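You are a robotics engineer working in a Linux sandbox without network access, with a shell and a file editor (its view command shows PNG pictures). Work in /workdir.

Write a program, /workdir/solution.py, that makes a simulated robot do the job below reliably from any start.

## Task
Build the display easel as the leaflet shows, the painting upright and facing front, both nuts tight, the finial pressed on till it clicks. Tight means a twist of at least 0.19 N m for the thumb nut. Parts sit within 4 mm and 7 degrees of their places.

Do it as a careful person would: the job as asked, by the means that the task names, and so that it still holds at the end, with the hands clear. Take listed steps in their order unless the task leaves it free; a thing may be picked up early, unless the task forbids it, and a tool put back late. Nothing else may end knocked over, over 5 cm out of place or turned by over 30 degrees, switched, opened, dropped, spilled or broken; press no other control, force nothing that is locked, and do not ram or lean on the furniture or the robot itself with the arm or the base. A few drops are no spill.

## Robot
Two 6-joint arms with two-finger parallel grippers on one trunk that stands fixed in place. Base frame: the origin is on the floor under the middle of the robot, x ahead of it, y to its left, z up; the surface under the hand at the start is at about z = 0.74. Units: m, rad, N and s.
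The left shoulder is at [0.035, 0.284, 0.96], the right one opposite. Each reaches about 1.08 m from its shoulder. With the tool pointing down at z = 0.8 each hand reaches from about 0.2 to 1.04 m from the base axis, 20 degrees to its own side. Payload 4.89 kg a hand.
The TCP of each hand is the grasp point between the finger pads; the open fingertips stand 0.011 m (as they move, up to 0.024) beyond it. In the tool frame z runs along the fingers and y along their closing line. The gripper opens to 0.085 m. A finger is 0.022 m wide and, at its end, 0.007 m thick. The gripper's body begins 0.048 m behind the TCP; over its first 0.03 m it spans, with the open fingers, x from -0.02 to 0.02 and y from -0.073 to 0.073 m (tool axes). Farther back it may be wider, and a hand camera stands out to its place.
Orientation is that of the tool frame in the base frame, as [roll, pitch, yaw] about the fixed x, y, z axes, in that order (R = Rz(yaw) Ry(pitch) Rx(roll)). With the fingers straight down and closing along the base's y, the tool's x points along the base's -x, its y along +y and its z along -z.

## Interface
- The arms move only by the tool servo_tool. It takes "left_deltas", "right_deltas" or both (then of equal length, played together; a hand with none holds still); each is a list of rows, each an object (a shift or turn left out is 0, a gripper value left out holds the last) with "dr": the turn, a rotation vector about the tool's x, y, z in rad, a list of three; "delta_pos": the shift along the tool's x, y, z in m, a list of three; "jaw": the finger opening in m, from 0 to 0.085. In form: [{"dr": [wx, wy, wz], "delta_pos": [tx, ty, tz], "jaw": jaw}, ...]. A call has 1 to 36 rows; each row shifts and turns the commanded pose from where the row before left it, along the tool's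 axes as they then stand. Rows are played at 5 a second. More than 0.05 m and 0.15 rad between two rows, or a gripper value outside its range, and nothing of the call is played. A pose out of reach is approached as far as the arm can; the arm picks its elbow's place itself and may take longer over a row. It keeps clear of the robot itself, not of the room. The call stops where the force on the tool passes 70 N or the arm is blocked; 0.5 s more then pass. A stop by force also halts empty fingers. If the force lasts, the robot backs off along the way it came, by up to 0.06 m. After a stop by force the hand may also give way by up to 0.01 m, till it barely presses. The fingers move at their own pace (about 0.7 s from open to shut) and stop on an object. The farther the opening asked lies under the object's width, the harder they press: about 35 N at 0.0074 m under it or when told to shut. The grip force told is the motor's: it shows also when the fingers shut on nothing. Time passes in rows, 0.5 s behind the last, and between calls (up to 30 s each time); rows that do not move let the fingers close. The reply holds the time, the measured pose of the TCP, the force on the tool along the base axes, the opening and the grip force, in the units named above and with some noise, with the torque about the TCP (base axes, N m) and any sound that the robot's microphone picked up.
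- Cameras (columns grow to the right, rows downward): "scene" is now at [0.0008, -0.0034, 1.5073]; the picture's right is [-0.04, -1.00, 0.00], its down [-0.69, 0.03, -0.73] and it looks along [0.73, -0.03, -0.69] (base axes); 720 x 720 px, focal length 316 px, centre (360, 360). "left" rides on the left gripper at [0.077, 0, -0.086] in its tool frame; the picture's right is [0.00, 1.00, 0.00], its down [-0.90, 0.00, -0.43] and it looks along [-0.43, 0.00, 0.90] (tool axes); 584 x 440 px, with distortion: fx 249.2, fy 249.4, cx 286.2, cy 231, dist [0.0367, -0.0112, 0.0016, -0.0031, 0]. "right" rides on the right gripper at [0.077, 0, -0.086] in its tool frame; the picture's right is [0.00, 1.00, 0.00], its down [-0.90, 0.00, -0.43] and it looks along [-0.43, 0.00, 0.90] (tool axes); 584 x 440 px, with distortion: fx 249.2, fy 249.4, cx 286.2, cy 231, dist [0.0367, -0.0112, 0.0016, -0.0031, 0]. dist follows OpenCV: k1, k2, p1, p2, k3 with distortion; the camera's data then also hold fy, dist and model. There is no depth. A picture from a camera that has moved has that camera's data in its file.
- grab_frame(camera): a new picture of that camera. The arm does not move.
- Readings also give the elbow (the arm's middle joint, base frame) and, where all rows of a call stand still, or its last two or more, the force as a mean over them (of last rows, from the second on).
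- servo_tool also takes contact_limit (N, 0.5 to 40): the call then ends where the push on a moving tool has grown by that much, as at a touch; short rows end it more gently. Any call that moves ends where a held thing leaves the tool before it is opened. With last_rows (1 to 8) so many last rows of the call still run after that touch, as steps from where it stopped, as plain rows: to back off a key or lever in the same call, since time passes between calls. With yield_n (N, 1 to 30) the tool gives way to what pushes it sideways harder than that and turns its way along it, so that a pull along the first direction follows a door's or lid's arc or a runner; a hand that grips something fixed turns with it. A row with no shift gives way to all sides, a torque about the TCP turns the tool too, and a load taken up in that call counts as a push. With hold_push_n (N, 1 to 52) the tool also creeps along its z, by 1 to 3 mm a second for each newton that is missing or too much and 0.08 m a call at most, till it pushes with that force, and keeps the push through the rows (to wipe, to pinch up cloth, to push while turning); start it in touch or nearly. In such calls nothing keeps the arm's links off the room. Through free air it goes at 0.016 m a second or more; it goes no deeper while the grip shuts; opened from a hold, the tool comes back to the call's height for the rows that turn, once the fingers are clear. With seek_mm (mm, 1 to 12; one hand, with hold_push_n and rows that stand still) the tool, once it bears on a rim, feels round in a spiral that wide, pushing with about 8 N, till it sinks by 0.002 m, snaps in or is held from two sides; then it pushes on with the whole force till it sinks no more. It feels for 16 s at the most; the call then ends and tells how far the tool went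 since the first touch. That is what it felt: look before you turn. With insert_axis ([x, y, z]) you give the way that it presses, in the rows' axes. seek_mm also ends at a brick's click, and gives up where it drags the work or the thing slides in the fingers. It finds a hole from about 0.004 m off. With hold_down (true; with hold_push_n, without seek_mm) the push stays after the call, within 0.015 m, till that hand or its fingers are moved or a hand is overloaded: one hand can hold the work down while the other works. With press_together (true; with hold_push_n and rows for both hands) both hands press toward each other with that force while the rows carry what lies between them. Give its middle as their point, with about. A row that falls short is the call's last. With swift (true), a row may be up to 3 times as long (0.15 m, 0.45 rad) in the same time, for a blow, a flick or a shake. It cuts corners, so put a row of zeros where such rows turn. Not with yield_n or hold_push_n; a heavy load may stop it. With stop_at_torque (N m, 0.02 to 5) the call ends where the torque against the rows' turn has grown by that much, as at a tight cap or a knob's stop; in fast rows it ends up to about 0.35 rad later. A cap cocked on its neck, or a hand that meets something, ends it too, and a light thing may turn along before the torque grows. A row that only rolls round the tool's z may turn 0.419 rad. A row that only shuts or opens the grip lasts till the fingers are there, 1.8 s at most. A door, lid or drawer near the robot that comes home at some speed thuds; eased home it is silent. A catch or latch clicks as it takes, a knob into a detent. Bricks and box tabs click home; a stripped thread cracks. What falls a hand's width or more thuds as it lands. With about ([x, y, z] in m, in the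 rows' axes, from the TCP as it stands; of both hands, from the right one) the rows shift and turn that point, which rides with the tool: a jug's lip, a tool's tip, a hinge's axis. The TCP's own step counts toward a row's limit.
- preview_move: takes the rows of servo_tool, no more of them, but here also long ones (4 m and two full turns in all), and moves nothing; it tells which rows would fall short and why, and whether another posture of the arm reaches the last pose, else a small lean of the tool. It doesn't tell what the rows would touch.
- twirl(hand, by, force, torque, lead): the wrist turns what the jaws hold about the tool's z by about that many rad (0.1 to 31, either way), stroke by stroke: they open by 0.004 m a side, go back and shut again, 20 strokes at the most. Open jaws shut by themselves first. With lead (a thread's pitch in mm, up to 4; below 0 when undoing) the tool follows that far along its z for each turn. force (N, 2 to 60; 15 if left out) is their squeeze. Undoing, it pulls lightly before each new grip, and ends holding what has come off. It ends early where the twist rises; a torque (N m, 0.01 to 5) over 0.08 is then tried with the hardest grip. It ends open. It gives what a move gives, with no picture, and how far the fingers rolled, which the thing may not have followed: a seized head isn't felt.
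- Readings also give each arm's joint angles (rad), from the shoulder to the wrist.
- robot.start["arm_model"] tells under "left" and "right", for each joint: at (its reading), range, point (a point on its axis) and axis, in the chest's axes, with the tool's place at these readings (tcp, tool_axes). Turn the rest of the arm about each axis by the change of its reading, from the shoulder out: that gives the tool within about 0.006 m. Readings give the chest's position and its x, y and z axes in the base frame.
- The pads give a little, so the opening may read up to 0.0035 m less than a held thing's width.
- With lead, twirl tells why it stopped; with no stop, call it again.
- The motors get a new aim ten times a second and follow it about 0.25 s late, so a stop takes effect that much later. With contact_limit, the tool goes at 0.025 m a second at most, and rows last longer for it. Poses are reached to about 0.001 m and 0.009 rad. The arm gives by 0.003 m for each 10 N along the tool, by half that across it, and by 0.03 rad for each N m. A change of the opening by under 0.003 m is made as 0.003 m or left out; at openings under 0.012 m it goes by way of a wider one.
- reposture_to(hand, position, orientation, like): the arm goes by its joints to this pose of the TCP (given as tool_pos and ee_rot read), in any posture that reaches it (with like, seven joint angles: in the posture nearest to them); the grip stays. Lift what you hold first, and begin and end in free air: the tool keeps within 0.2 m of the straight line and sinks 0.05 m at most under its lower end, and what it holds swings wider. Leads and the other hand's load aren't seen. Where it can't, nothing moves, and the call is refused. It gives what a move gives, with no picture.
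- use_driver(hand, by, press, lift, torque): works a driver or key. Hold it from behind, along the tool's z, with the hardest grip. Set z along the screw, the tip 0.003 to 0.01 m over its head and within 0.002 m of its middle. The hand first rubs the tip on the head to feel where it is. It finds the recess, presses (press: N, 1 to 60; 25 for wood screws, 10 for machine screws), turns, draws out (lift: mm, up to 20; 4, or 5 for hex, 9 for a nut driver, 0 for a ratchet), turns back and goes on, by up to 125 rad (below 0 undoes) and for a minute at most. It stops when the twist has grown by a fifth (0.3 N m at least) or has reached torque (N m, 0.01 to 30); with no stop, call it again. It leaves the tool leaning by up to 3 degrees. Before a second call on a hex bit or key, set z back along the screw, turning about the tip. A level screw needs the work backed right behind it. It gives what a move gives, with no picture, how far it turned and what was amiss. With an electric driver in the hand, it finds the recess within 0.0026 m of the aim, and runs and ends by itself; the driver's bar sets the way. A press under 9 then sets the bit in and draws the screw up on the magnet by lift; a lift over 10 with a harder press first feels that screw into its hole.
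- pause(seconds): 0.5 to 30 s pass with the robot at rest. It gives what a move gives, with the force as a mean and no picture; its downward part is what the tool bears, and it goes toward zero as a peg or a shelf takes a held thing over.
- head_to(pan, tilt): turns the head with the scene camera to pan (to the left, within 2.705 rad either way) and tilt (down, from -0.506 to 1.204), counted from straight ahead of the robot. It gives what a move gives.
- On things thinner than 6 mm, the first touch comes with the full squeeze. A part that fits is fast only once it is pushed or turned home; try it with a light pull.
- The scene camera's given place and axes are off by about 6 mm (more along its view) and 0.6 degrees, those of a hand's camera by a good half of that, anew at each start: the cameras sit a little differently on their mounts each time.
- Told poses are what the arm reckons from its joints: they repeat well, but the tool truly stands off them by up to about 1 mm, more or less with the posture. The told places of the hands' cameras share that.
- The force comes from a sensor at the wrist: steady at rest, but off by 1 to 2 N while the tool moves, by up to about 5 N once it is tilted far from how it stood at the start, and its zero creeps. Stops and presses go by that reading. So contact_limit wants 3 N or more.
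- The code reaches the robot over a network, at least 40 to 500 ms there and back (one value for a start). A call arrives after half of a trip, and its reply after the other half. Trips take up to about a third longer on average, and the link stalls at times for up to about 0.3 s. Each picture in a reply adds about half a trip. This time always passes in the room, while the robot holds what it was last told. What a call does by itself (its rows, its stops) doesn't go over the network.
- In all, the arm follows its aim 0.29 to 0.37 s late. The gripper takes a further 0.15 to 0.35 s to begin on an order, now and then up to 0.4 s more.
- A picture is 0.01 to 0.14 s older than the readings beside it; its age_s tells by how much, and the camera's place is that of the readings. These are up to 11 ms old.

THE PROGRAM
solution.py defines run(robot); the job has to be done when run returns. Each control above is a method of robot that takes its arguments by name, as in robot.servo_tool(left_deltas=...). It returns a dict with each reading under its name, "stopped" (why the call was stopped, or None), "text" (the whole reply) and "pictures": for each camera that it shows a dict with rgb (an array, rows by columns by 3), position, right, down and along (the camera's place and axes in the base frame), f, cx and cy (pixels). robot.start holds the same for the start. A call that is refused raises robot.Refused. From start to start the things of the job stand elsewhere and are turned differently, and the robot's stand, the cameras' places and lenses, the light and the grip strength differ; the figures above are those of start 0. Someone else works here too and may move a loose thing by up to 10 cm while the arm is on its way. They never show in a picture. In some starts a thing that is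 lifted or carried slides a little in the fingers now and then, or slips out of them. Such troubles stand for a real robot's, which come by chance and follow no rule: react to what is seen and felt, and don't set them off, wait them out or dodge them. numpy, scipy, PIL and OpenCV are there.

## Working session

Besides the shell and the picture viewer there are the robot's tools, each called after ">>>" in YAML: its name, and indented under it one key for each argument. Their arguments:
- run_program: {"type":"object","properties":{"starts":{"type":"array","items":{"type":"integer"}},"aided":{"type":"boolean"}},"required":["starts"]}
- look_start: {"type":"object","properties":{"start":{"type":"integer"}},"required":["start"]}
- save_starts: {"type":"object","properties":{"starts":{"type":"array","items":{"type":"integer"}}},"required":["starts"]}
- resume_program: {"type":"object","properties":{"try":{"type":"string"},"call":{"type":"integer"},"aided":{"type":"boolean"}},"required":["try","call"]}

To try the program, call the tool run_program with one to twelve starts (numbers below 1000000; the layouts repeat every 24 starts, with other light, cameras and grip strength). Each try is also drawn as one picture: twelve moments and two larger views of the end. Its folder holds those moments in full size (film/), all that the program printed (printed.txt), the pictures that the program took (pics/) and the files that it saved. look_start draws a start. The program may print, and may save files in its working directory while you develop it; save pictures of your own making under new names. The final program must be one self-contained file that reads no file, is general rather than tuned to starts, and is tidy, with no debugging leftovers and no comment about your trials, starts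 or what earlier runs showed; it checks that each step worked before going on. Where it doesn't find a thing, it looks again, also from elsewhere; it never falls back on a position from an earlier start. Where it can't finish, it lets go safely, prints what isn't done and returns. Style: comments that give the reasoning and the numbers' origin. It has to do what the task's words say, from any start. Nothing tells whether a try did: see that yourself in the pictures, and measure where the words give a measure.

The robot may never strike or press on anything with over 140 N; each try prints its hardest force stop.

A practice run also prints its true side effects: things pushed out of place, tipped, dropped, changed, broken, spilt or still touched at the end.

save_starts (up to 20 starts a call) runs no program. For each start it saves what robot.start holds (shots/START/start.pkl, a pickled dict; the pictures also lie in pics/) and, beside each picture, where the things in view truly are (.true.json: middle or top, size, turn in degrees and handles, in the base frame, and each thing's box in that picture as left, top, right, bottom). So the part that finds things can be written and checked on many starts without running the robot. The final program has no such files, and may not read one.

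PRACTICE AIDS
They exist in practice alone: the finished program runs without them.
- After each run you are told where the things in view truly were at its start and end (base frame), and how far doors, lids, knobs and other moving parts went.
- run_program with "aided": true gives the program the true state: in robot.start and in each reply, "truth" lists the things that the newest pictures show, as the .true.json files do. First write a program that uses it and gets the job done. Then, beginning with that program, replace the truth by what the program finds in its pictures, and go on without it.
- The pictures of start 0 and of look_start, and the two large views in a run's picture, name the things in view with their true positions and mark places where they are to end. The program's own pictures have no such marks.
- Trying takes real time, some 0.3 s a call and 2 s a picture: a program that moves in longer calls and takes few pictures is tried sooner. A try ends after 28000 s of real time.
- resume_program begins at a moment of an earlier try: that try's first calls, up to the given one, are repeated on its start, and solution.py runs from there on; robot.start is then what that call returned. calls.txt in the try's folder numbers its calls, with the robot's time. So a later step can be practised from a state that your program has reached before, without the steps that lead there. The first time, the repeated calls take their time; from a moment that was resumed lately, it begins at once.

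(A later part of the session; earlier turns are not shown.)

```bash
cd /workdir; cat src/i_build.py src/j_insert.py src/k_run.py
```

```text
# ------------------------------------------------------------------------------------------------
# Building
# ------------------------------------------------------------------------------------------------

@dataclass
class Step:
    name: str
    kind: str
    side: str           # the hand that does it best
    seat: np.ndarray    # the part's place, in the base's frame
    depth: float        # how far it goes from where it first meets the easel
    looks: tuple        # azimuth and elevation of the other hand's views, for that hand on the right

    def before_seat(self, distance):
        """Pegs go in from the front, all else from above."""
        return self.seat @ (shift(y=-distance) if self.kind == 'peg' else shift(z=distance))


def on_post(x, z):
    return shift(x, POST_Y, SOCKET_FLOOR + z)


PEG_TOP = PEG_HOLE + 5.2
CLAMP_Z = PEG_TOP + 101
RAIL_TOP = SHOULDER + 12
SOCKET_LOOKS, TOP_LOOKS = ((70, 30), (120, 35)), ((30, 15), (110, 15))
STEPS = [
    # From left to right, so that no post hides the next socket from the right hand's camera.
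    Step('left upright', 'upright', 'left', on_post(-POST_X, 0), BASE_TOP - SOCKET_FLOOR, SOCKET_LOOKS),
    Step('mast', 'mast', 'left', on_post(0, 0), BASE_TOP - SOCKET_FLOOR, SOCKET_LOOKS),
    Step('right upright', 'upright', 'left', on_post(POST_X, 0), BASE_TOP - SOCKET_FLOOR, SOCKET_LOOKS),
    Step('right peg', 'peg', 'right', on_post(POST_X, PEG_HOLE) @ shift(y=-7), 17.5, ((65, 20),)),
    Step('left peg', 'peg', 'right', on_post(-POST_X, PEG_HOLE) @ shift(y=-7), 17.5, ((65, 20),)),
    Step('ledge', 'ledge', 'right', on_post(0, PEG_TOP), PIN_TIP - PEG_TOP, TOP_LOOKS),
    Step('painting', 'painting', 'right', on_post(0, PEG_TOP + 9) @ shift(y=-27.6) @ rx(-7), 14,
         ((20, 15), (60, 20))),
    Step('clamp', 'clamp', 'right', on_post(0, CLAMP_Z), PIN_TIP - CLAMP_Z, ((60, 15), (120, 15))),
    Step('rail', 'rail', 'right', on_post(0, SHOULDER), PIN_TIP - SHOULDER, TOP_LOOKS),
    Step('left nut', 'nut', 'left', on_post(-POST_X, RAIL_TOP), STUD_TIP - RAIL_TOP, TOP_LOOKS),
    Step('right nut', 'nut', 'left', on_post(POST_X, RAIL_TOP), STUD_TIP - RAIL_TOP, TOP_LOOKS),
    Step('finial', 'finial', 'left', on_post(0, MAST_TOP), PIN_TIP - MAST_TOP, TOP_LOOKS),
]
TIGHT = 0.25        # N m: the 0.19 asked for, and twice the sensor's noise
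ATTEMPTS = 6
SITE = np.array([720, 10])      # both hands reach down onto all three posts of a base that stands here


def sliding(start, pivot, turn, end):
    """The base's poses, a row apart, as it slides to a pivot, turns there, and slides on."""
    yaw = heading(start[:, 0])
    stops = np.array([[*start[:2, 3], yaw], [*pivot, yaw], [*pivot, yaw + turn], [*end[:2, 3], yaw + turn]])
    return [shift(x, y, TABLE) @ rz(angle) for first, last in itertools.pairwise(stops)
            for x, y, angle in np.linspace(first, last, int(norm((last - first) / (8, 8, 3))) + 2)[1:]]


class Builder:
    def __init__(self, robot):
        self.rig = Rig(robot)
        self.bench = Bench(self.rig)
        self.base = self.site = None
        self.built = {}         # the parts on the easel, by the names of their steps
        self.finished = set()   # those steps whose parts are also checked and fast

    # -- Planning --------------------------------------------------------------------------------

    def choose_site(self):
        """Where the base shall stand, facing the robot, with the fewest parts in its way."""
        bench, base = self.bench, self.bench.of_kind('base')[0]
        fixed = [thing for thing in self.rig.things if thing not in bench.loose or thing.kind in STANDS]

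        def cost(pose):
            placed = Part('base', pose)
            if not bench.has_place(placed, boxes_of(fixed), 30):
                return np.inf
            in_the_way = sum(placed.boxes.gap(part.boxes) < 18 for part in bench.loose if part is not base)
            # The nuts lie on the left, so it saves handing one over if that hand reaches both studs.
            far_stud = tool_on(HOLDS['nut'][0], pose @ on_post(POST_X + 10, STUD_TIP + 30) @ shift(y=10), 0, 0)
            return in_the_way + min(2, strain(self.rig.left, far_stud)) + (((pose[:2, 3] - SITE) / 55) ** 2).sum()

        self.site = min((shift(*SITE + (x, y), TABLE) @ rz(-90) for x in range(-30, 61, 10)
                         for y in range(-80, 81, 10)), key=cost)

    def in_the_way(self, base, swept):
        """The things that the base would come closer to on its way, or hem in at its site."""
        return [thing for thing in self.rig.things if thing is not base and (
            thing.boxes.gap(swept, 12) < min(12, thing.boxes.gap(base.boxes) - 2)
            or thing.boxes.gap(Part('base', self.site).boxes) < 18)]

    def choose_way(self, base):
        """The way to the site that asks for the fewest parts to be moved, and none that has to stay."""
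        def cost(way):
            things = self.in_the_way(base, boxes_of(Part('base', pose) for pose in way[::-3]))
            stays = sum(thing not in self.bench.loose or thing.kind in STANDS for thing in things)
            return stays, len(things), len(way)

        turn = difference(base.pose, self.site)[5]
        turns = [turn, turn - 360 * np.sign(turn)][:1 + (abs(turn) > 150)]
        pivots = itertools.product(range(680, 921, 30), range(-120, 121, 30))
        return min((sliding(base.pose, *choice, self.site) for choice in itertools.product(pivots, turns)), key=cost)

    def direct_grasp(self, step, part, pose, ignored=()):
        """A grasp that takes a part from a pose straight to its seat, on the easel as it will then be."""
        site = self.base.pose if self.base else self.site
        earlier = [Part('base', site)] + [Part(done.kind, site @ done.seat) for done in STEPS[:STEPS.index(step)]]
        around = boxes_of(earlier) + self.rig.obstacles(
            [part, *ignored, *self.built.values(), self.base, *self.bench.of_kind('base')])
        way = [site @ step.before_seat(distance) for distance in np.linspace(0, step.depth + 25, 7)]
        arms = sorted(self.rig.arms, key=lambda arm: arm.side != step.side)
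        grasps = [grasp for grasp in self.bench.grasps(arms, part.kind, pose) if grasp.direct]
        return best_grasp(grasps, part.kind, pose, around, way, around)

    def make_handy(self, part, step=None):
        """Moves a part to where it is out of the way and can be taken straight to its seat; one that
        lies on its head first has to go on its side. Tells whether there was a way to."""
        bench = self.bench
        step = step or next(step for step in STEPS if step.kind == part.kind and step.name not in self.built)
        for index, rest in enumerate(RESTS.get(part.kind, FLAT)):
            def wanted(pose):
                return self.direct_grasp(step, part, pose) or (index and bench.can_right(part, pose))

            gain = rest[2, 2] - part.pose[2, 2]
            gaps = GAPS if 0.5 < gain < MOST_GAIN else GAPS[:1] if abs(gain) < 0.2 else ()
            if any(bench.shift_to(part, bench.spots(part, rest), wanted, gap) for gap in gaps):
                return True
        return False

    def free_up(self, part, step=None):
        """Makes a part handy, or else one of the neighbours that keep the fingers from it."""
        gaps = {other: other.boxes.gap(part.boxes) for other in self.bench.loose
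                if other is not part and other.kind not in ('base', 'painting')}
        neighbours = sorted((other for other in gaps if gaps[other] < 25), key=gaps.get)
        if not (self.make_handy(part, step) or any(map(self.make_handy, neighbours))):
            self.bench.drag(part)

    def place_base(self):
        bench = self.bench
        base, = bench.of_kind('base')
        self.choose_site()
        way = self.choose_way(base)
        bench.reserved = boxes_of(Part('base', pose) for pose in way[::-3])
        while blocking := self.in_the_way(base, bench.reserved):
            if blocking[0] not in bench.loose:
                raise Trouble('no way to move the base')
            self.free_up(blocking[0])
        bench.slide_base(base, way)
        bench.reserved = Boxes()
        self.rig.park(*self.rig.arms)
        views = [self.rig.aim(arm, base.middle, -arm.sign * 60, 45, 260) for arm in self.rig.arms]
        self.rig.park(*self.rig.arms)
        if Fit(list(filter(None, views)), [base], [lying(base, 3)], self.rig.things).agreement(base) < LIKELY:
            raise Astray(base)
        bench.loose.remove(base)
        self.base = base

    def fetch_outliers(self):
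        """Fetches what the easel would later put out of reach."""
        for part in list(self.bench.loose):
            steps = [step for step in STEPS if step.kind == part.kind]
            if not any(self.direct_grasp(step, part, part.pose, self.bench.loose) for step in steps):
                self.make_handy(part)

    # -- Measuring -------------------------------------------------------------------------------

    def measure(self, views, arm=None, looseness=1.0):
        """Fits the easel, and the part that an arm holds, to some views."""
        parts = [self.base, *self.built.values()]
        freedoms = [Freedom(parts, np.array((2, 2, 0.2, 0.03, 0.03, 0.8)) * looseness, self.base.pose)]
        freedoms += [Freedom([view], (0.6, 0.6, 0.6, 0.1, 0.1, 0.1)) for view in views]
        if arm:
            # The pads centre a part and square it up; along them it can slide and turn.
            spread = (2, 0.5, 2, 0, 0, 0) if arm.part.kind in ROUND_KINDS else (3, 0.7, 3, 1, 3, 1)
            freedoms.append(Freedom([arm.part], np.array(spread) * looseness, arm.pose))
        for part in self.built.values():
            if part.kind in POST_KINDS:          # they rock in their sockets
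                freedoms.append(Freedom([part], (0.2, 0.2, 0.2, 1, 1, 0.7), part.pose @ shift(z=12)))
            else:
                freedoms.append(Freedom([part], (1.2, 1.2, 1, 1.5, 1, 1), part.pose @ shift(*part.shape.middle)))
        fit = Fit(views, parts + [arm.part] * bool(arm) if arm else parts, freedoms, self.rig.things)
        if arm:
            arm.in_hand = inv(arm.pose) @ arm.part.pose
        return fit

    def target(self, step, distance=0):
        """The pose some way before a step's seat, on the easel as it stands. Posts lean, so what
        goes onto one is placed by that post, but is kept square with the base."""
        pose = self.base.pose @ step.before_seat(distance)
        if step not in STEPS[:3]:
            post = next(post for post in STEPS[:3] if post.seat[0, 3] == step.seat[0, 3])
            pose[:2, 3] = (self.built[post.name].pose @ inv(post.seat) @ step.before_seat(distance))[:2, 3]
        return pose

    def across(self, height):
        """A level frame midway between the uprights, its x running from one to the other."""
        left, right = (apply(self.built[f'{side} upright'].pose, (0, 0, height)) for side in ('left', 'right'))
        return shift(*(left + right)[:2] / 2, TABLE + SOCKET_FLOOR + height) @ rz(heading(right - left))

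    def close_in(self, arm, goal):
        """Brings the held part to a pose that depends on the easel, checked by both cameras."""
        rig = self.rig
        for _ in range(4):
            rig.settle(arm, arm.tool_for(goal()))
            self.measure([rig.view('left'), rig.view('right')], arm, 0.3)
            off = difference(goal(), arm.part.pose)
            if norm(off[:3]) < 0.7 and norm(off[3:]) < 0.7:
                break

    def line_up(self, step, arm):
        """Brings the held part to just short of where it meets the easel."""
        rig, eye = self.rig, self.rig.other(arm)
        rig.travel(arm, arm.tool_for(self.target(step, step.depth + 22)))
        point = self.target(step, step.depth + 8)[:3, 3]
        views = [rig.view(arm.side)]
        for azimuth, elevation in step.looks:
            views += filter(None, [rig.aim(eye, point, -eye.sign * azimuth, elevation)])
        if len(views) < 2 or self.measure(views, arm).agreement(arm.part) < FAINT:
            raise Trouble(f'could not make out how the {step.name} is held')
        self.close_in(arm, lambda: self.target(step, step.depth + 5))

    # -- Putting in. Each way of doing so tells whether the part got home. -------------------------

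    def push(self, arm, goal, force, speed=12):
        """Moves the held part toward a pose until it meets something; returns how far short it stays."""
        way = unit(goal[:3, 3] - arm.part.pose[:3, 3])
        self.rig.slide(arm, arm.tool_for(goal), speed, contact_limit=force)
        return (goal[:3, 3] - arm.part.pose[:3, 3]) @ way

    def feel_in(self, arm, mouth, depth):
        """Tries the held part at a close-fitting hole: as measured, then a little to each side."""
        held = arm.in_hand
        for aside in [np.eye(4)] + [shift(*rz(angle)[:3, 0] * 0.9) for angle in (0, 180, 60, 240, 120, 300)]:
            arm.in_hand = held @ aside
            self.rig.settle(arm, arm.tool_for(mouth @ shift(z=2.5)))
            if self.push(arm, mouth @ shift(z=-depth - 2), 4) < 4:
                return True
        arm.in_hand = held
        return False

    def put_in(self, step, arm):
        return self.push(arm, self.target(step, -2), 6, 12 if step.depth < 50 else 25) < 4.5

    def put_in_peg(self, step, arm):
        """A peg that misses its hole pushes the whole easel along, which takes about 3 N."""
        free = self.rig.steady_force(arm)
        self.push(arm, self.target(step, step.depth - 6), 8)
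        if (free - self.rig.steady_force(arm)) @ self.base.pose[:3, 1] > 1.8:
            return False
        return self.put_in(step, arm)

    def put_in_ledge(self, step, arm):
        """The pegs' weight tips the uprights forward. So once the ledge is on the mast, it is drawn
        forward, with the mast, until its back has passed their shoulders."""
        if self.push(arm, self.target(step, SHOULDER + 8 - PEG_TOP), 5) > 2:
            return False
        sideways = difference(self.across(SHOULDER), arm.part.pose)[0]
        forward = min(1.5, 4 + difference(self.base.pose @ on_post(0, SHOULDER), self.across(SHOULDER))[1])
        for turn in (0, 1, -1):
            way = self.across(SHOULDER) @ shift(sideways, -forward) @ rz(turn)
            self.rig.slide(arm, arm.tool_for(way @ shift(z=4)), 20)
            if self.push(arm, way @ shift(z=-10), 4) < 2:
                self.push(arm, self.base.pose @ on_post(0, SHOULDER - 25), 6)
                return self.push(arm, self.base.pose @ step.before_seat(-2), 6, 25) < 5
        return False

    def put_in_painting(self, step, arm):
        """Held off its middle, it can droop on the way. So it is centred once it stands on the ledge."""
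        if not self.put_in(step, arm):
            return False
        self.measure([self.rig.view('left'), self.rig.view('right')], arm, 0.6)
        aside = difference(self.target(step), arm.part.pose)[0]
        self.rig.slide(arm, shift(*-aside * self.base.pose[:3, 0]) @ arm.pose, 10)
        return True

    def put_in_rail(self, step, arm):
        """The mast enters first and is then led to where both holes lie over their studs."""
        if self.push(arm, self.target(step, STUD_TIP + 3 - SHOULDER), 5) > 2:
            return False
        self.close_in(arm, lambda: self.across(STUD_TIP) @ shift(z=3))
        return (self.feel_in(arm, self.across(STUD_TIP), 6)
                and self.push(arm, self.across(STUD_TIP) @ shift(z=SHOULDER - STUD_TIP - 2), 5) < 4.5)

    def wind_back(self, step, arm):
        """A nut is alike all round, so it can be offered with the wrist wound back for a long turn."""
        wrist = solve_joints(arm.side, arm.tool_for(self.target(step, step.depth)))[5]
        arm.in_hand = arm.in_hand @ rz(arm.sign * wrist - 155)

    def put_in_nut(self, step, arm):
        """The nut slips 4 mm onto the stud. One long turn then has to start the thread, since the
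        jaws open between the strokes that follow. If it has, a light pull lifts the upright."""
        rig = self.rig
        rig.park(rig.other(arm))
        free = rig.steady_force(arm)
        if not self.feel_in(arm, self.target(step, step.depth), 4.5):
            return False
        rig.play(arm, [arm.tool_for(arm.part.pose @ rz(-angle)) for angle in range(8, 301, 8)], hold_push_n=3)
        turned = arm.pose
        rig.slide(arm, shift(z=2.5) @ turned, 10)
        caught = rig.steady_force(arm)[2] < free[2] - 0.8
        rig.slide(arm, turned, 10)
        if not caught:      # turned back all the same, so that lifting it cannot pull the upright out
            rig.play(arm, [arm.tool_for(arm.part.pose @ rz(angle)) for angle in range(8, 301, 8)])
        return caught

    def put_in_finial(self, step, arm):
        """The posts have a degree of play, and the painting tips them forward. So the finial also
        serves to lean them back once. That puts their feet against the sockets' front walls, and
        they then come to rest upright."""
        self.rig.sounds = ''
        if not self.feel_in(arm, self.target(step, step.depth), step.depth - 2.5):
            return False
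        for back in (4.5, 0.5):
            self.rig.slide(arm, arm.tool_for(self.base.pose @ step.before_seat(1) @ shift(y=back)), 8)
        self.built['mast'].pose = self.base.pose @ on_post(0, 0)
        return True

    # -- Making fast -----------------------------------------------------------------------------

    def reach_down(self, arm, point):
        """Brings the TCP to a point with the fingers straight down, turned as they are."""
        self.rig.settle(arm, shift(*point) @ pointing(heading(arm.pose[:, 1]) - 90))

    def tighten(self, step, arm):
        """Runs a nut down, about five turns. The hand wanders, so it is centred every four strokes.
        The twist is then measured over a last 3 degrees."""
        rig = self.rig
        for _ in range(8):
            self.reach_down(arm, tool_on(HOLDS['nut'][0], self.target(step, 2.5), 0, 0)[:3, 3])
            if rig.read(rig.robot.twirl(hand=arm.side, by=10.4, force=15, torque=TIGHT, lead=1))['stopped']:
                rig.set_jaws(arm, 0)
                holding, slack = arm.opening > 20, arm.torque[2]
                rig.slide(arm, arm.pose @ rz(3), 20)
                twisted = arm.torque[2] - slack
                rig.set_jaws(arm, HOLDS['nut'][0].opening)
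                if not holding:
                    raise Astray(self.built[step.name])
                if twisted > TIGHT:
                    print(f'The {step.name} is tight at {twisted:.2f} N m')
                    return
        raise Trouble(f'the {step.name} does not get tight')

    def snug_pegs(self):
        """Turning the nuts rocks the uprights, which works the pegs out by 2 or 3 mm. The shut
        fingers' upper edge pushes each one back, until the easel itself starts to give way."""
        rig, arm = self.rig, self.rig.right
        for step in STEPS[3:5]:
            head = apply(self.base.pose @ step.seat, (0, -PEG_HEAD, -4))       # a peg droops in its hole
            touch = shift(*head) @ pointing(heading(self.base.pose[:, 1]), 45) @ inv(UPPER_EDGE)
            way = self.base.pose[:3, 1]
            rig.travel(arm, shift(*-15 * way) @ touch, 0)
            rig.settle(arm, shift(*-8 * way) @ touch)
            free = rig.steady_force(arm)
            for distance in (0, 1.5, 3, 4.5):
                rig.slide(arm, shift(*distance * way) @ touch, 10, contact_limit=8)
                if (free - rig.steady_force(arm)) @ way > 2:
                    break
            rig.slide(arm, shift(*-15 * way) @ touch, 30)
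        rig.park(arm)

    def press_home(self, step, arm):
        """The finial would slide in the fingers before it clicks, so their tips press on its top."""
        rig = self.rig
        top = self.target(step, FINIAL_TOP + fingertip(0))[:3, 3]
        self.reach_down(arm, top + (0, 0, 12))
        rig.set_jaws(arm, 0)
        for force in (22, 30, 40):
            rig.slide(arm, shift(z=top[2] - 16 - arm.pose[2, 3]) @ arm.pose, 10, contact_limit=force)
            self.reach_down(arm, top + (0, 0, 5))
            if 'snap' in rig.sounds or 'click' in rig.sounds:
                return
        raise Trouble('the finial does not click')

    # -- One step --------------------------------------------------------------------------------

    def fetch(self, step):
        """Picks up a part for a step; returns the arm that holds it."""
        for _ in range(4):
            options = [(self.direct_grasp(step, part, part.pose), part) for part in self.bench.of_kind(step.kind)]
            grasp, part = min(options, key=lambda option: option[0].cost if option[0] else np.inf)
            if grasp:
                self.bench.pick(part, grasp)
                return grasp.arm
            self.free_up(part, step)
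        raise Trouble(f'no grasp for the {step.name}')

    def check(self, step, views):
        """Whether a part that was let go sits in its place; raises if it is not there at all."""
        rig, part = self.rig, self.built[step.name]
        for further in (False, True):
            if further:
                rig.park(*rig.arms)
                views = list(filter(None, (rig.aim(arm, part.middle, -arm.sign * 50, 25) for arm in rig.arms)))
            seen = self.measure(views, looseness=1 + further).agreement(part) > LIKELY
            off = difference(self.target(step), part.pose)
            if seen and norm(off[:3]) < 3.5 and norm(off[3:]) < 6:
                return True
        if not seen:
            raise Astray(part)
        return False

    def release(self, step, arm):
        """Lets go of a part in its place and makes it fast; takes hold again if it does not sit right."""
        rig, part = self.rig, arm.part
        self.bench.let_go(arm)
        self.bench.loose.remove(part)
        self.built[step.name] = part
        if step.kind in ROUND_KINDS:
            (self.tighten if step.kind == 'nut' else self.press_home)(step, arm)
            part.pose = self.target(step)
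        rig.slide(arm, arm.pose @ shift(z=-RETREAT), 60)
        if self.check(step, [rig.view('left'), rig.view('right')]) or step.kind in ROUND_KINDS:
            return True
        tool = arm.tool_for(part.pose)
        rig.travel(arm, tool @ shift(z=-RETREAT), arm.grasp.hold.opening)
        rig.slide(arm, tool, 20, contact_limit=8)
        rig.set_jaws(arm, 0)
        arm.part = self.built.pop(step.name)
        self.bench.loose.append(part)
        return False

    def install(self, step):
        if step.name in self.built:
            raise Trouble(f'the {step.name} is on, but not fast')
        arm = self.fetch(step)
        for _ in range(3):
            if step.kind == 'nut':
                self.wind_back(step, arm)
            self.line_up(step, arm)
            if getattr(self, f'put_in_{step.kind}', self.put_in)(step, arm) and self.release(step, arm):
                return self.rig.park(*self.rig.arms)
            self.rig.slide(arm, arm.tool_for(self.target(step, step.depth + 22)), 30)
        raise Trouble(f'the {step.name} would not go in')

    # -- The whole job ---------------------------------------------------------------------------

    def free_hands(self):
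        for arm in self.rig.arms:
            if arm.part:
                self.bench.put_away(arm)
        self.rig.park(*self.rig.arms)

    def attempt(self, action, *arguments):
        """After a trouble the hands are freed, and what has gone astray is looked for."""
        for again in range(ATTEMPTS):
            try:
                if again:
                    self.free_hands()
                self.bench.search()
                return action(*arguments)
            except Exception as trouble:        # also a call that the robot refuses
                print(f'Trouble: {trouble}')
                if isinstance(trouble, Astray):
                    if trouble.part in self.built.values():
                        self.bench.loose.append(self.built.popitem()[1])
                    self.bench.lose(trouble.part)
        raise Trouble('too many attempts have failed')

    def build(self):
        for action in (self.bench.survey, self.bench.map_table, self.place_base, self.fetch_outliers):
            self.attempt(action)
        for step in STEPS:
            if step.kind == 'finial':
                self.attempt(self.snug_pegs)
            self.attempt(self.install, step)
            self.finished.add(step.name)
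        print('The finial has clicked, and the easel is built')

    def give_up(self):
        """Lays down what the hands hold, and takes them clear."""
        try:
            self.free_hands()
        except Exception as trouble:
            print(f'Trouble: {trouble}')
        print('Not done: ' + ', '.join(step.name for step in STEPS if step.name not in self.finished))


def run(robot):
    builder = Builder(robot)
    try:
        builder.build()
    except Exception as trouble:
        print(f'Giving up: {trouble}')
        builder.give_up()
```

>>> run_program:
  starts: [125,126,127,128,129,130,131,132,133,134]

```text
start 125: the program ran to its end; ended at 1541 s after 639 calls; force stops 0; side effects: none; picture: runs/033_start125/film.png
truly, at the start (base frame, m): easel base middle [0.872, -0.085, 0.756], turned 132.0 degrees; easel upright middle [0.769, 0.094, 0.747], turned -87.0 degrees; easel upright middle [0.854, 0.146, 0.747], turned -88.0 degrees; easel mast middle [0.905, 0.235, 0.747], turned -89.0 degrees; ledge peg middle [0.885, -0.431, 0.751], turned -90.0 degrees; ledge peg middle [0.886, -0.479, 0.751], turned -90.0 degrees; easel ledge middle [0.654, -0.312, 0.751], turned 87.0 degrees; lighthouse painting middle [1.031, -0.341, 0.797], turned -117.0 degrees; canvas clamp middle [0.677, -0.097, 0.752], turned 78.0 degrees; easel top rail middle [0.784, -0.428, 0.746], turned 79.0 degrees; thumb nut middle [0.738, 0.304, 0.747], turned 99.0 degrees; thumb nut middle [0.806, 0.282, 0.747], turned -85.0 degrees; mast finial middle [0.882, 0.319, 0.754], turned -79.0 degrees
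truly, at the end (base frame, m): easel base middle [0.691, -0.008, 0.756], turned -92.0 degrees; easel upright middle [0.718, 0.076, 0.858], turned -92.0 degrees; easel upright middle [0.712, -0.094, 0.858], turned -92.0 degrees; easel mast middle [0.714, -0.009, 0.867], turned -92.0 degrees; ledge peg middle [0.686, -0.094, 0.798], turned -92.0 degrees; ledge peg middle [0.692, 0.076, 0.798], turned -92.0 degrees; easel ledge middle [0.702, -0.009, 0.815], turned -92.0 degrees; lighthouse painting middle [0.693, -0.009, 0.865], turned -92.0 degrees; canvas clamp middle [0.704, -0.009, 0.92], turned -92.0 degrees; easel top rail middle [0.714, -0.01, 0.951], turned 88.0 degrees; thumb nut middle [0.717, 0.076, 0.964], turned 159.0 degrees; thumb nut middle [0.711, -0.094, 0.964], turned 29.0 degrees; mast finial middle [0.713, -0.01, 0.99], turned -172.0 degrees; peg rest middle [0.881, -0.455, 0.745], turned -89.0 degrees
Trouble: the base is not where it should be
The left nut is tight at 0.36 N m
Trouble: the nut is not where it should be
The right nut is tight at 0.32 N m
The finial has clicked, and the easel is built

start 126: the program ran to its end; ended at 1440 s after 625 calls; force stops 0; side effects: none; picture: runs/033_start126/film.png
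truly, at the start (base frame, m): easel base middle [0.81, -0.02, 0.756], turned 159.0 degrees; easel upright middle [0.848, 0.15, 0.747], turned -87.0 degrees; easel upright middle [0.846, 0.201, 0.747], turned -88.0 degrees; easel mast middle [0.762, 0.254, 0.747], turned -86.0 degrees; ledge peg middle [0.922, -0.377, 0.751], turned -126.0 degrees; ledge peg middle [0.894, -0.416, 0.751], turned -126.0 degrees; easel ledge middle [0.694, -0.301, 0.751], turned 80.0 degrees; lighthouse painting middle [0.965, -0.238, 0.797], turned -77.0 degrees; canvas clamp middle [0.874, -0.244, 0.752], turned -4.0 degrees; easel top rail middle [0.803, -0.29, 0.746], turned -89.0 degrees; thumb nut middle [0.667, 0.347, 0.747], turned -158.0 degrees; thumb nut middle [0.866, 0.348, 0.747], turned -98.0 degrees; mast finial middle [0.99, 0.355, 0.754], turned 20.0 degrees; peg rest middle [0.904, -0.394, 0.745], turned -126.0 degrees; canvas holder middle [0.965, -0.238, 0.752], turned -77.0 degrees
truly, at the end (base frame, m): easel base middle [0.69, -0.01, 0.756], turned -92.0 degrees; easel upright middle [0.713, -0.095, 0.858], turned -92.0 degrees; easel upright middle [0.718, 0.074, 0.858], turned -92.0 degrees; easel mast middle [0.715, -0.011, 0.867], turned -92.0 degrees; ledge peg middle [0.692, 0.075, 0.798], turned -92.0 degrees; ledge peg middle [0.687, -0.094, 0.798], turned -94.0 degrees; easel ledge middle [0.702, -0.01, 0.815], turned -92.0 degrees; lighthouse painting middle [0.693, -0.009, 0.865], turned -92.0 degrees; canvas clamp middle [0.704, -0.01, 0.92], turned -92.0 degrees; easel top rail middle [0.715, -0.011, 0.951], turned -92.0 degrees; thumb nut middle [0.718, 0.074, 0.964], turned -98.0 degrees; thumb nut middle [0.713, -0.095, 0.964], turned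 -51.0 degrees; mast finial middle [0.714, -0.011, 0.99], turned -70.0 degrees; peg rest middle [0.905, -0.393, 0.745], turned -126.0 degrees
Trouble: the base is not where it should be
The left nut is tight at 0.31 N m
The right nut is tight at 0.37 N m
The finial has clicked, and the easel is built

start 127: the program ran to its end; ended at 1736 s after 806 calls; force stops 0; side effects: none; picture: runs/033_start127/film.png
truly, at the start (base frame, m): easel base middle [0.845, 0.078, 0.756], turned -3.0 degrees; easel upright middle [0.913, 0.237, 0.747], turned -99.0 degrees; easel upright middle [0.858, 0.299, 0.747], turned -94.0 degrees; easel mast middle [0.846, 0.359, 0.747], turned -83.0 degrees; ledge peg middle [0.916, -0.173, 0.751], turned -90.0 degrees; ledge peg middle [0.916, -0.221, 0.751], turned -90.0 degrees; easel ledge middle [0.746, -0.381, 0.751], turned 95.0 degrees; lighthouse painting middle [1.023, -0.122, 0.797], turned -83.0 degrees; canvas clamp middle [0.812, -0.162, 0.752], turned -12.0 degrees; easel top rail middle [0.839, -0.354, 0.746], turned 102.0 degrees; thumb nut middle [0.818, 0.417, 0.747], turned 57.0 degrees; mast finial middle [1.033, 0.388, 0.754], turned -112.0 degrees; peg rest middle [0.911, -0.198, 0.745], turned -90.0 degrees
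truly, at the end (base frame, m): easel base middle [0.742, 0.011, 0.756], turned -90.0 degrees; easel upright middle [0.767, 0.095, 0.858], turned -90.0 degrees; easel upright middle [0.766, -0.074, 0.858], turned -91.0 degrees; easel mast middle [0.766, 0.011, 0.867], turned -90.0 degrees; ledge peg middle [0.742, 0.094, 0.798], turned -89.0 degrees; ledge peg middle [0.741, -0.074, 0.798], turned -92.0 degrees; easel ledge middle [0.753, 0.011, 0.815], turned -90.0 degrees; lighthouse painting middle [0.744, 0.012, 0.865], turned -90.0 degrees; canvas clamp middle [0.755, 0.011, 0.92], turned -90.0 degrees; easel top rail middle [0.766, 0.01, 0.951], turned 90.0 degrees; thumb nut middle [0.766, -0.074, 0.964], turned 124.0 degrees; thumb nut middle [0.767, 0.095, 0.964], turned -86.0 degrees; mast finial middle [0.765, 0.01, 0.99], turned 160.0 degrees
Trouble: the left upright would not go in
Trouble: the upright is not where it should be
The left nut is tight at 0.26 N m
The right nut is tight at 0.29 N m
The finial has clicked, and the easel is built

start 128: the program ran to its end; ended at 1777 s after 693 calls; force stops 0; side effects: none; picture: runs/033_start128/film.png
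truly, at the start (base frame, m): easel base middle [0.815, 0.02, 0.756], turned 78.0 degrees; easel upright middle [0.77, 0.194, 0.747], turned -87.0 degrees; easel upright middle [0.87, 0.235, 0.747], turned -90.0 degrees; easel mast middle [0.824, 0.308, 0.747], turned -98.0 degrees; ledge peg middle [0.828, -0.334, 0.751], turned -111.0 degrees; ledge peg middle [0.81, -0.379, 0.751], turned -111.0 degrees; easel ledge middle [0.713, -0.237, 0.751], turned 6.0 degrees; lighthouse painting middle [1.037, -0.277, 0.797], turned -70.0 degrees; canvas clamp middle [0.922, -0.239, 0.752], turned -107.0 degrees; easel top rail middle [0.689, -0.4, 0.746], turned -66.0 degrees; thumb nut middle [0.669, 0.359, 0.747], turned -92.0 degrees; thumb nut middle [0.852, 0.372, 0.747], turned -98.0 degrees; mast finial middle [0.885, 0.425, 0.754], turned -117.0 degrees; peg rest middle [0.814, -0.356, 0.745], turned -111.0 degrees
truly, at the end (base frame, m): easel base middle [0.711, 0.018, 0.756], turned -84.0 degrees; easel upright middle [0.744, -0.064, 0.858], turned -85.0 degrees; easel upright middle [0.727, 0.105, 0.858], turned -84.0 degrees; easel mast middle [0.735, 0.02, 0.867], turned -84.0 degrees; ledge peg middle [0.701, 0.102, 0.798], turned -84.0 degrees; ledge peg middle [0.718, -0.067, 0.798], turned -85.0 degrees; easel ledge middle [0.722, 0.019, 0.815], turned -84.0 degrees; lighthouse painting middle [0.713, 0.019, 0.865], turned -84.0 degrees; canvas clamp middle [0.724, 0.019, 0.92], turned -84.0 degrees; easel top rail middle [0.734, 0.02, 0.951], turned -84.0 degrees; thumb nut middle [0.727, 0.105, 0.964], turned -26.0 degrees; thumb nut middle [0.744, -0.064, 0.964], turned -48.0 degrees; mast finial middle [0.734, 0.02, 0.99], turned 157.0 degrees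; peg rest middle [0.817, -0.352, 0.745], turned -110.0 degrees
Trouble: the upright is not where it should be
The left nut is tight at 0.36 N m
The right nut is tight at 0.41 N m
The finial has clicked, and the easel is built

start 129: the program ran to its end; ended at 1573 s after 711 calls; force stops 0; side effects: none; picture: runs/033_start129/film.png
truly, at the start (base frame, m): easel base middle [0.825, 0.043, 0.756], turned -88.0 degrees; easel upright middle [0.888, 0.221, 0.747], turned -91.0 degrees; easel upright middle [0.804, 0.268, 0.747], turned -90.0 degrees; easel mast middle [0.851, 0.32, 0.747], turned -83.0 degrees; ledge peg middle [0.864, -0.283, 0.751], turned -87.0 degrees; ledge peg middle [0.866, -0.331, 0.751], turned -88.0 degrees; easel ledge middle [0.677, -0.061, 0.751], turned 94.0 degrees; lighthouse painting middle [0.974, -0.206, 0.797], turned -92.0 degrees; canvas clamp middle [0.857, -0.158, 0.752], turned -155.0 degrees; easel top rail middle [0.729, -0.354, 0.746], turned -129.0 degrees; thumb nut middle [0.809, 0.406, 0.747], turned 161.0 degrees; thumb nut middle [0.846, 0.462, 0.747], turned -88.0 degrees; mast finial middle [0.885, 0.397, 0.754], turned 18.0 degrees; peg rest middle [0.861, -0.308, 0.745], turned -87.0 degrees; canvas holder middle [0.974, -0.206, 0.752], turned -92.0 degrees
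truly, at the end (base frame, m): easel base middle [0.711, 0.023, 0.756], turned -91.0 degrees; easel upright middle [0.734, -0.062, 0.858], turned -91.0 degrees; easel upright middle [0.737, 0.107, 0.858], turned -91.0 degrees; easel mast middle [0.735, 0.022, 0.867], turned -91.0 degrees; ledge peg middle [0.708, -0.062, 0.798], turned -93.0 degrees; ledge peg middle [0.711, 0.106, 0.798], turned -90.0 degrees; easel ledge middle [0.722, 0.022, 0.815], turned -91.0 degrees; lighthouse painting middle [0.714, 0.022, 0.865], turned -91.0 degrees; canvas clamp middle [0.725, 0.022, 0.92], turned -91.0 degrees; easel top rail middle [0.736, 0.022, 0.951], turned -91.0 degrees; thumb nut middle [0.734, -0.062, 0.964], turned -146.0 degrees; thumb nut middle [0.737, 0.107, 0.964], turned -22.0 degrees; mast finial middle [0.735, 0.022, 0.99], turned -73.0 degrees; peg rest middle [0.861, -0.307, 0.745], turned -88.0 degrees
Trouble: the base is not where it should be
Trouble: the mast is not where it should be
The left nut is tight at 0.33 N m
The right nut is tight at 0.32 N m
The finial has clicked, and the easel is built

start 130: the program ran to its end; ended at 1540 s after 671 calls; force stops 0; side effects: none; picture: runs/033_start130/film.png
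truly, at the start (base frame, m): easel base middle [0.84, -0.024, 0.756], turned -3.0 degrees; easel upright middle [0.886, 0.156, 0.747], turned -121.0 degrees; easel upright middle [0.783, 0.296, 0.747], turned -90.0 degrees; easel mast middle [0.867, 0.345, 0.747], turned -87.0 degrees; ledge peg middle [0.907, -0.293, 0.751], turned -94.0 degrees; ledge peg middle [0.903, -0.34, 0.751], turned -94.0 degrees; easel ledge middle [0.713, -0.322, 0.751], turned -94.0 degrees; lighthouse painting middle [1.038, -0.216, 0.797], turned -96.0 degrees; canvas clamp middle [0.666, -0.003, 0.752], turned -72.0 degrees; easel top rail middle [0.803, -0.235, 0.746], turned -94.0 degrees; thumb nut middle [0.676, 0.375, 0.747], turned -6.0 degrees; thumb nut middle [0.871, 0.413, 0.747], turned -112.0 degrees; mast finial middle [1.052, 0.423, 0.754], turned -75.0 degrees
truly, at the end (base frame, m): easel base middle [0.714, 0.016, 0.756], turned -83.0 degrees; easel upright middle [0.749, -0.065, 0.858], turned -84.0 degrees; easel upright middle [0.728, 0.103, 0.858], turned -83.0 degrees; easel mast middle [0.738, 0.019, 0.867], turned -83.0 degrees; ledge peg middle [0.723, -0.067, 0.798], turned -85.0 degrees; easel ledge middle [0.725, 0.017, 0.815], turned -83.0 degrees; lighthouse painting middle [0.716, 0.015, 0.865], turned -83.0 degrees; canvas clamp middle [0.727, 0.018, 0.92], turned -83.0 degrees; easel top rail middle [0.738, 0.019, 0.951], turned -83.0 degrees; thumb nut middle [0.749, -0.065, 0.964], turned 52.0 degrees; thumb nut middle [0.728, 0.103, 0.964], turned -46.0 degrees; mast finial middle [0.737, 0.019, 0.99], turned -158.0 degrees; peg rest middle [0.901, -0.314, 0.745], turned -93.0 degrees
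Trouble: the base is not where it should be
Trouble: the base is not where it should be
The left nut is tight at 0.30 N m
The right nut is tight at 0.38 N m
The finial has clicked, and the easel is built

start 131: the program ran to its end; ended at 1712 s after 787 calls; force stops 0; side effects: none; picture: runs/033_start131/film.png
truly, at the start (base frame, m): easel base middle [0.906, -0.097, 0.756], turned -6.0 degrees; easel upright middle [0.929, 0.109, 0.747], turned -77.0 degrees; easel upright middle [0.818, 0.2, 0.747], turned -94.0 degrees; easel mast middle [0.862, 0.266, 0.747], turned -93.0 degrees; ledge peg middle [0.987, -0.409, 0.751], turned -93.0 degrees; ledge peg middle [0.985, -0.457, 0.751], turned -93.0 degrees; easel ledge middle [0.725, -0.318, 0.751], turned -93.0 degrees; lighthouse painting middle [1.042, -0.279, 0.797], turned -62.0 degrees; canvas clamp middle [0.721, -0.133, 0.752], turned 30.0 degrees; easel top rail middle [0.845, -0.34, 0.746], turned -85.0 degrees; thumb nut middle [0.753, 0.316, 0.747], turned -67.0 degrees; thumb nut middle [0.932, 0.359, 0.747], turned 172.0 degrees; mast finial middle [0.872, 0.347, 0.754], turned -83.0 degrees
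truly, at the end (base frame, m): easel base middle [0.741, 0.038, 0.756], turned -86.0 degrees; easel upright middle [0.771, -0.045, 0.858], turned -86.0 degrees; easel upright middle [0.761, 0.124, 0.858], turned -86.0 degrees; easel mast middle [0.765, 0.039, 0.867], turned -87.0 degrees; ledge peg middle [0.745, -0.047, 0.798], turned -87.0 degrees; ledge peg middle [0.735, 0.122, 0.798], turned -87.0 degrees; easel ledge middle [0.752, 0.039, 0.815], turned -87.0 degrees; lighthouse painting middle [0.744, 0.034, 0.865], turned -87.0 degrees; canvas clamp middle [0.755, 0.038, 0.92], turned -87.0 degrees; easel top rail middle [0.765, 0.038, 0.951], turned -86.0 degrees; thumb nut middle [0.771, -0.045, 0.964], turned 78.0 degrees; thumb nut middle [0.76, 0.124, 0.964], turned -127.0 degrees; mast finial middle [0.764, 0.038, 0.99], turned -171.0 degrees
Trouble: the base is not where it should be
Trouble: the rail is not where it should be
The left nut is tight at 0.30 N m
Trouble: the nut is not where it should be
The right nut is tight at 0.31 N m
The finial has clicked, and the easel is built

start 132: the program ran to its end; ended at 1768 s after 735 calls; force stops 0; side effects: none; picture: runs/033_start132/film.png
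truly, at the start (base frame, m): easel base middle [0.822, 0.03, 0.756], turned -2.0 degrees; easel upright middle [0.901, 0.195, 0.747], turned -93.0 degrees; easel upright middle [0.811, 0.257, 0.747], turned -90.0 degrees; easel mast middle [0.815, 0.305, 0.747], turned -92.0 degrees; ledge peg middle [0.893, -0.306, 0.751], turned -97.0 degrees; ledge peg middle [0.887, -0.354, 0.751], turned -97.0 degrees; easel ledge middle [0.717, -0.37, 0.751], turned 0.0 degrees; lighthouse painting middle [0.994, -0.278, 0.797], turned -73.0 degrees; canvas clamp middle [0.757, -0.139, 0.752], turned 129.0 degrees; easel top rail middle [0.94, -0.163, 0.746], turned 3.0 degrees; thumb nut middle [0.829, 0.453, 0.747], turned -96.0 degrees; thumb nut middle [0.758, 0.356, 0.747], turned -121.0 degrees; mast finial middle [1.003, 0.281, 0.754], turned -119.0 degrees
truly, at the end (base frame, m): easel base middle [0.721, 0.04, 0.756], turned -87.0 degrees; easel upright middle [0.75, -0.044, 0.858], turned -88.0 degrees; easel upright middle [0.742, 0.126, 0.858], turned -88.0 degrees; easel mast middle [0.745, 0.041, 0.867], turned -87.0 degrees; ledge peg middle [0.716, 0.125, 0.798], turned -88.0 degrees; ledge peg middle [0.724, -0.044, 0.798], turned -89.0 degrees; easel ledge middle [0.732, 0.04, 0.815], turned -87.0 degrees; lighthouse painting middle [0.723, 0.04, 0.865], turned -87.0 degrees; canvas clamp middle [0.734, 0.04, 0.92], turned -87.0 degrees; easel top rail middle [0.745, 0.04, 0.951], turned 92.0 degrees; thumb nut middle [0.741, 0.126, 0.964], turned -30.0 degrees; thumb nut middle [0.749, -0.044, 0.964], turned -55.0 degrees; mast finial middle [0.744, 0.04, 0.99], turned 154.0 degrees; peg rest middle [0.887, -0.325, 0.745], turned -99.0 degrees
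Trouble: the base is not where it should be
The left nut is tight at 0.37 N m
The right nut is tight at 0.34 N m
The finial has clicked, and the easel is built

start 133: the program ran to its end; ended at 1446 s after 684 calls; force stops 0; side effects: none; picture: runs/033_start133/film.png
truly, at the start (base frame, m): easel base middle [0.825, -0.008, 0.756], turned -78.0 degrees; easel upright middle [0.799, 0.172, 0.747], turned -88.0 degrees; easel upright middle [0.839, 0.243, 0.747], turned -100.0 degrees; easel mast middle [0.829, 0.305, 0.747], turned -90.0 degrees; ledge peg middle [0.875, -0.344, 0.751], turned -99.0 degrees; ledge peg middle [0.868, -0.391, 0.751], turned -99.0 degrees; easel ledge middle [0.727, -0.308, 0.751], turned -89.0 degrees; lighthouse painting middle [0.943, -0.239, 0.797], turned -92.0 degrees; canvas clamp middle [1.004, 0.079, 0.752], turned -63.0 degrees; easel top rail middle [0.792, -0.303, 0.746], turned -88.0 degrees; thumb nut middle [0.676, 0.345, 0.747], turned -110.0 degrees; thumb nut middle [0.815, 0.358, 0.747], turned -121.0 degrees; mast finial middle [0.988, 0.276, 0.754], turned 64.0 degrees
truly, at the end (base frame, m): easel base middle [0.71, 0.02, 0.756], turned -89.0 degrees; easel upright middle [0.733, 0.105, 0.858], turned -89.0 degrees; easel upright middle [0.735, -0.065, 0.858], turned -90.0 degrees; easel mast middle [0.734, 0.02, 0.867], turned -89.0 degrees; ledge peg middle [0.708, 0.104, 0.798], turned -90.0 degrees; ledge peg middle [0.71, -0.065, 0.798], turned -92.0 degrees; easel ledge middle [0.721, 0.02, 0.815], turned -89.0 degrees; lighthouse painting middle [0.712, 0.019, 0.865], turned -89.0 degrees; canvas clamp middle [0.723, 0.02, 0.92], turned -89.0 degrees; easel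 top rail middle [0.733, 0.019, 0.951], turned -89.0 degrees; thumb nut middle [0.733, 0.105, 0.964], turned -50.0 degrees; thumb nut middle [0.735, -0.065, 0.964], turned -63.0 degrees; mast finial middle [0.732, 0.02, 0.99], turned -25.0 degrees; peg rest middle [0.867, -0.366, 0.745], turned -99.0 degrees
The left nut is tight at 0.35 N m
The right nut is tight at 0.35 N m
The finial has clicked, and the easel is built

start 134: the program ran to its end; ended at 835 s after 523 calls; force stops 0; side effects: none; picture: runs/033_start134/film.png
truly, at the start (base frame, m): easel base middle [0.865, 0.042, 0.756], turned -173.0 degrees; easel upright middle [0.758, 0.277, 0.747], turned -75.0 degrees; easel upright middle [0.879, 0.354, 0.747], turned -94.0 degrees; easel mast middle [0.849, 0.403, 0.747], turned -88.0 degrees; ledge peg middle [0.88, -0.22, 0.751], turned -90.0 degrees; ledge peg middle [0.88, -0.268, 0.751], turned -90.0 degrees; easel ledge middle [0.721, -0.125, 0.751], turned 170.0 degrees; lighthouse painting middle [0.969, -0.207, 0.797], turned -83.0 degrees; canvas clamp middle [0.669, 0.135, 0.752], turned -52.0 degrees; easel top rail middle [0.735, -0.313, 0.746], turned 124.0 degrees; thumb nut middle [0.772, 0.515, 0.747], turned 56.0 degrees; thumb nut middle [0.732, 0.459, 0.747], turned -114.0 degrees; mast finial middle [1.053, 0.402, 0.754], turned -115.0 degrees; peg rest middle [0.875, -0.245, 0.745], turned -90.0 degrees
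truly, at the end (base frame, m): easel base middle [0.722, 0.064, 0.756], turned -93.0 degrees; easel upright middle [0.71, 0.208, 0.747], turned -92.0 degrees; easel upright middle [0.84, 0.274, 0.747], turned -90.0 degrees; easel mast middle [0.849, 0.403, 0.747], turned -88.0 degrees; ledge peg middle [0.88, -0.22, 0.751], turned -90.0 degrees; ledge peg middle [0.88, -0.268, 0.751], turned -90.0 degrees; easel ledge middle [0.721, -0.125, 0.751], turned 170.0 degrees; lighthouse painting middle [0.969, -0.207, 0.797], turned -83.0 degrees; canvas clamp middle [0.666, 0.326, 0.752], turned -90.0 degrees; easel top rail middle [0.735, -0.313, 0.746], turned 124.0 degrees; thumb nut middle [0.772, 0.515, 0.747], turned 56.0 degrees; thumb nut middle [0.732, 0.459, 0.747], turned -114.0 degrees; mast finial middle [1.053, 0.402, 0.754], turned -115.0 degrees; peg rest middle [0.875, -0.245, 0.745], turned -90.0 degrees
Trouble: the base is not where it should be
Trouble: the left upright would not go in
Trouble: the left upright would not go in
Trouble: the upright is not where it should be
Trouble: the left upright would not go in
Trouble: the left upright would not go in
Trouble: the left upright would not go in
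Giving up: too many attempts have failed
Not done: left upright, mast, right upright, right peg, left peg, ledge, painting, clamp, rail, left nut, right nut, finial
```

```bash
cd /workdir; cp -r src src_033; cat dev/fp.py; ls runs/033_start134 runs/033_start134/pics | head -30; cat runs/033_start134/calls.txt | cut -c1-200 | sed -n 1,140p
```

```text
# views from a final build's pics folder
from dv import *
from mock import Mock
import json,warnings; warnings.filterwarnings("ignore")
def names(run): return sorted(os.path.basename(f)[:-4] for f in glob.glob(f'/workdir/runs/{run}/pics/*.png'))
def pview(run,name,mounts=None):
    p=json.load(open(f'/workdir/runs/{run}/pics/{name}.json')); p['rgb']=cv2.imread(f'/workdir/runs/{run}/pics/{name}.png')[:,:,::-1].copy(); cam=name.split('_')[1]
    v=View(cam,p,np.eye(4),Boxes()); B=Boxes()
    for side in('left','right'):
        a=Arm(side); a.opening=85; a.pose=v.pose@inv(CAMERA_IN_TOOL) if side==cam else a.home if name[:3]!='000' else None
        if a.pose is None:
            q=json.load(open(f'/workdir/runs/{run}/pics/000_{side}.json')); q['rgb']=p['rgb']; a.pose=View(side,q,np.eye(4),Boxes()).pose@inv(CAMERA_IN_TOOL)
        B=B+a.boxes()
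    v.robot_boxes=B; v.raw=p['rgb']; v.name=name
    if mounts: v.pose=v.pose@mounts[cam]
    return v
def surveyed(run):
    f=f'/tmp/sv_{run}.pkl'; b=Builder(Mock(0))
    if os.path.exists(f):
        b.rig.mounts,T=pickle.load(open(f,'rb')); b.rig.things=[Part(*t) for t in T]; return b
    V=[pview(run,n) for n in names(run)[:11]]
    b.rig.view=lambda c,p=None: [v for v in V[:3] if v.camera==c][0]; b.bench.look_round=lambda *a: V[3:]
    b.bench.survey(); b.bench.map_table(); pickle.dump((b.rig.mounts,[(t.kind,t.pose) for t in b.rig.things]),open(f,'wb')); return b
def easel(b,x,y,yaw,n):
    B=Part('base',shift(x,y,740)@rz(yaw)); done=[s.kind for s in STEPS[:n]]+['base']
    b.rig.things=[t for t in b.rig.things if t.kind not in done]+[B]+[Part(s.kind,B.pose@s.seat) for s in STEPS[:n]]
runs/033_start134:
calls.txt
film
film.png
pics
printed.txt
solution.py

runs/033_start134/pics:
000_left.json
000_left.png
000_right.json
000_right.png
000_scene.json
000_scene.png
002_left.json
002_left.png
005_left.json
005_left.png
008_left.json
008_left.png
010_left.json
010_left.png
014_right.json
014_right.png
017_right.json
017_right.png
020_right.json
020_right.png
022_right.json
1 3.0 s servo_tool
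2 3.0 s grab_frame
3 7.3 s servo_tool
4 7.3 s grab_frame
5 13.0 s servo_tool
6 13.0 s grab_frame
7 15.6 s servo_tool
8 15.7 s grab_frame
9 18.9 s servo_tool
10 22.3 s servo_tool
11 22.3 s grab_frame
12 26.5 s servo_tool
13 26.6 s grab_frame
14 32.2 s servo_tool
15 32.3 s grab_frame
16 34.9 s servo_tool
17 34.9 s grab_frame
18 38.1 s servo_tool
19 71.4 s servo_tool
20 71.5 s grab_frame
21 72.7 s servo_tool
22 72.7 s grab_frame
23 73.7 s servo_tool
24 75.6 s servo_tool
25 75.7 s grab_frame
26 77.9 s servo_tool
27 79.2 s servo_tool
28 82.6 s servo_tool
29 85.1 s servo_tool
30 86.6 s servo_tool
31 87.9 s servo_tool
32 90.5 s servo_tool
33 98.5 s servo_tool
34 98.5 s grab_frame
35 99.7 s servo_tool
36 99.8 s grab_frame
37 100.8 s servo_tool
38 102.5 s servo_tool
39 102.6 s grab_frame
40 104.7 s servo_tool
41 112.6 s servo_tool
42 114.5 s servo_tool
43 115.7 s servo_tool
44 120.1 s servo_tool
45 122.9 s servo_tool
46 122.9 s grab_frame
47 127.2 s servo_tool
48 127.2 s grab_frame
49 132.9 s servo_tool
50 132.9 s grab_frame
51 136.0 s servo_tool
52 136.0 s grab_frame
53 152.2 s servo_tool
54 152.3 s grab_frame
55 156.9 s servo_tool
56 157.0 s grab_frame
57 161.0 s servo_tool
58 186.1 s servo_tool
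59 186.1 s grab_frame
60 187.3 s servo_tool
61 187.4 s grab_frame
62 188.4 s servo_tool
63 190.1 s servo_tool
64 190.1 s grab_frame
65 192.1 s servo_tool
66 196.2 s servo_tool
67 197.5 s servo_tool
68 198.8 s servo_tool
69 203.7 s servo_tool
70 207.3 s servo_tool
71 207.3 s grab_frame
72 211.4 s servo_tool
73 211.5 s grab_frame
74 215.1 s servo_tool
75 219.1 s servo_tool
76 225.2 s servo_tool
77 225.2 s grab_frame
78 226.4 s servo_tool
79 226.4 s grab_frame
80 227.4 s servo_tool
81 229.3 s servo_tool
82 229.3 s grab_frame
83 230.9 s servo_tool
84 232.2 s servo_tool
85 240.3 s servo_tool
86 240.4 s grab_frame
87 245.0 s servo_tool
88 245.1 s grab_frame
89 248.1 s servo_tool
90 248.1 s grab_frame
91 249.5 s servo_tool
92 249.5 s grab_frame
93 249.6 s grab_frame
94 250.7 s servo_tool
95 251.6 s servo_tool
96 252.5 s servo_tool
97 253.4 s servo_tool
98 253.4 s grab_frame
99 253.5 s grab_frame
100 255.6 s servo_tool
101 257.4 s servo_tool
102 258.8 s servo_tool
103 258.8 s grab_frame
104 261.9 s servo_tool
105 261.9 s grab_frame
106 264.9 s servo_tool
107 265.0 s grab_frame
108 266.3 s servo_tool
109 267.2 s servo_tool
110 268.1 s servo_tool
111 269.0 s servo_tool
112 269.1 s grab_frame
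113 269.2 s grab_frame
114 270.2 s servo_tool
115 271.1 s servo_tool
116 272.0 s servo_tool
117 272.9 s servo_tool
118 273.0 s grab_frame
119 273.1 s grab_frame
120 274.1 s servo_tool
121 275.0 s servo_tool
122 275.9 s servo_tool
123 276.8 s servo_tool
124 276.9 s grab_frame
125 276.9 s grab_frame
126 278.0 s servo_tool
127 278.9 s servo_tool
128 279.8 s servo_tool
129 280.7 s servo_tool
130 280.8 s grab_frame
131 280.9 s grab_frame
132 282.9 s servo_tool
133 284.6 s servo_tool
134 286.0 s servo_tool
135 286.1 s grab_frame
136 289.1 s servo_tool
137 289.2 s grab_frame
138 292.2 s servo_tool
139 292.3 s grab_frame
140 293.7 s servo_tool
```

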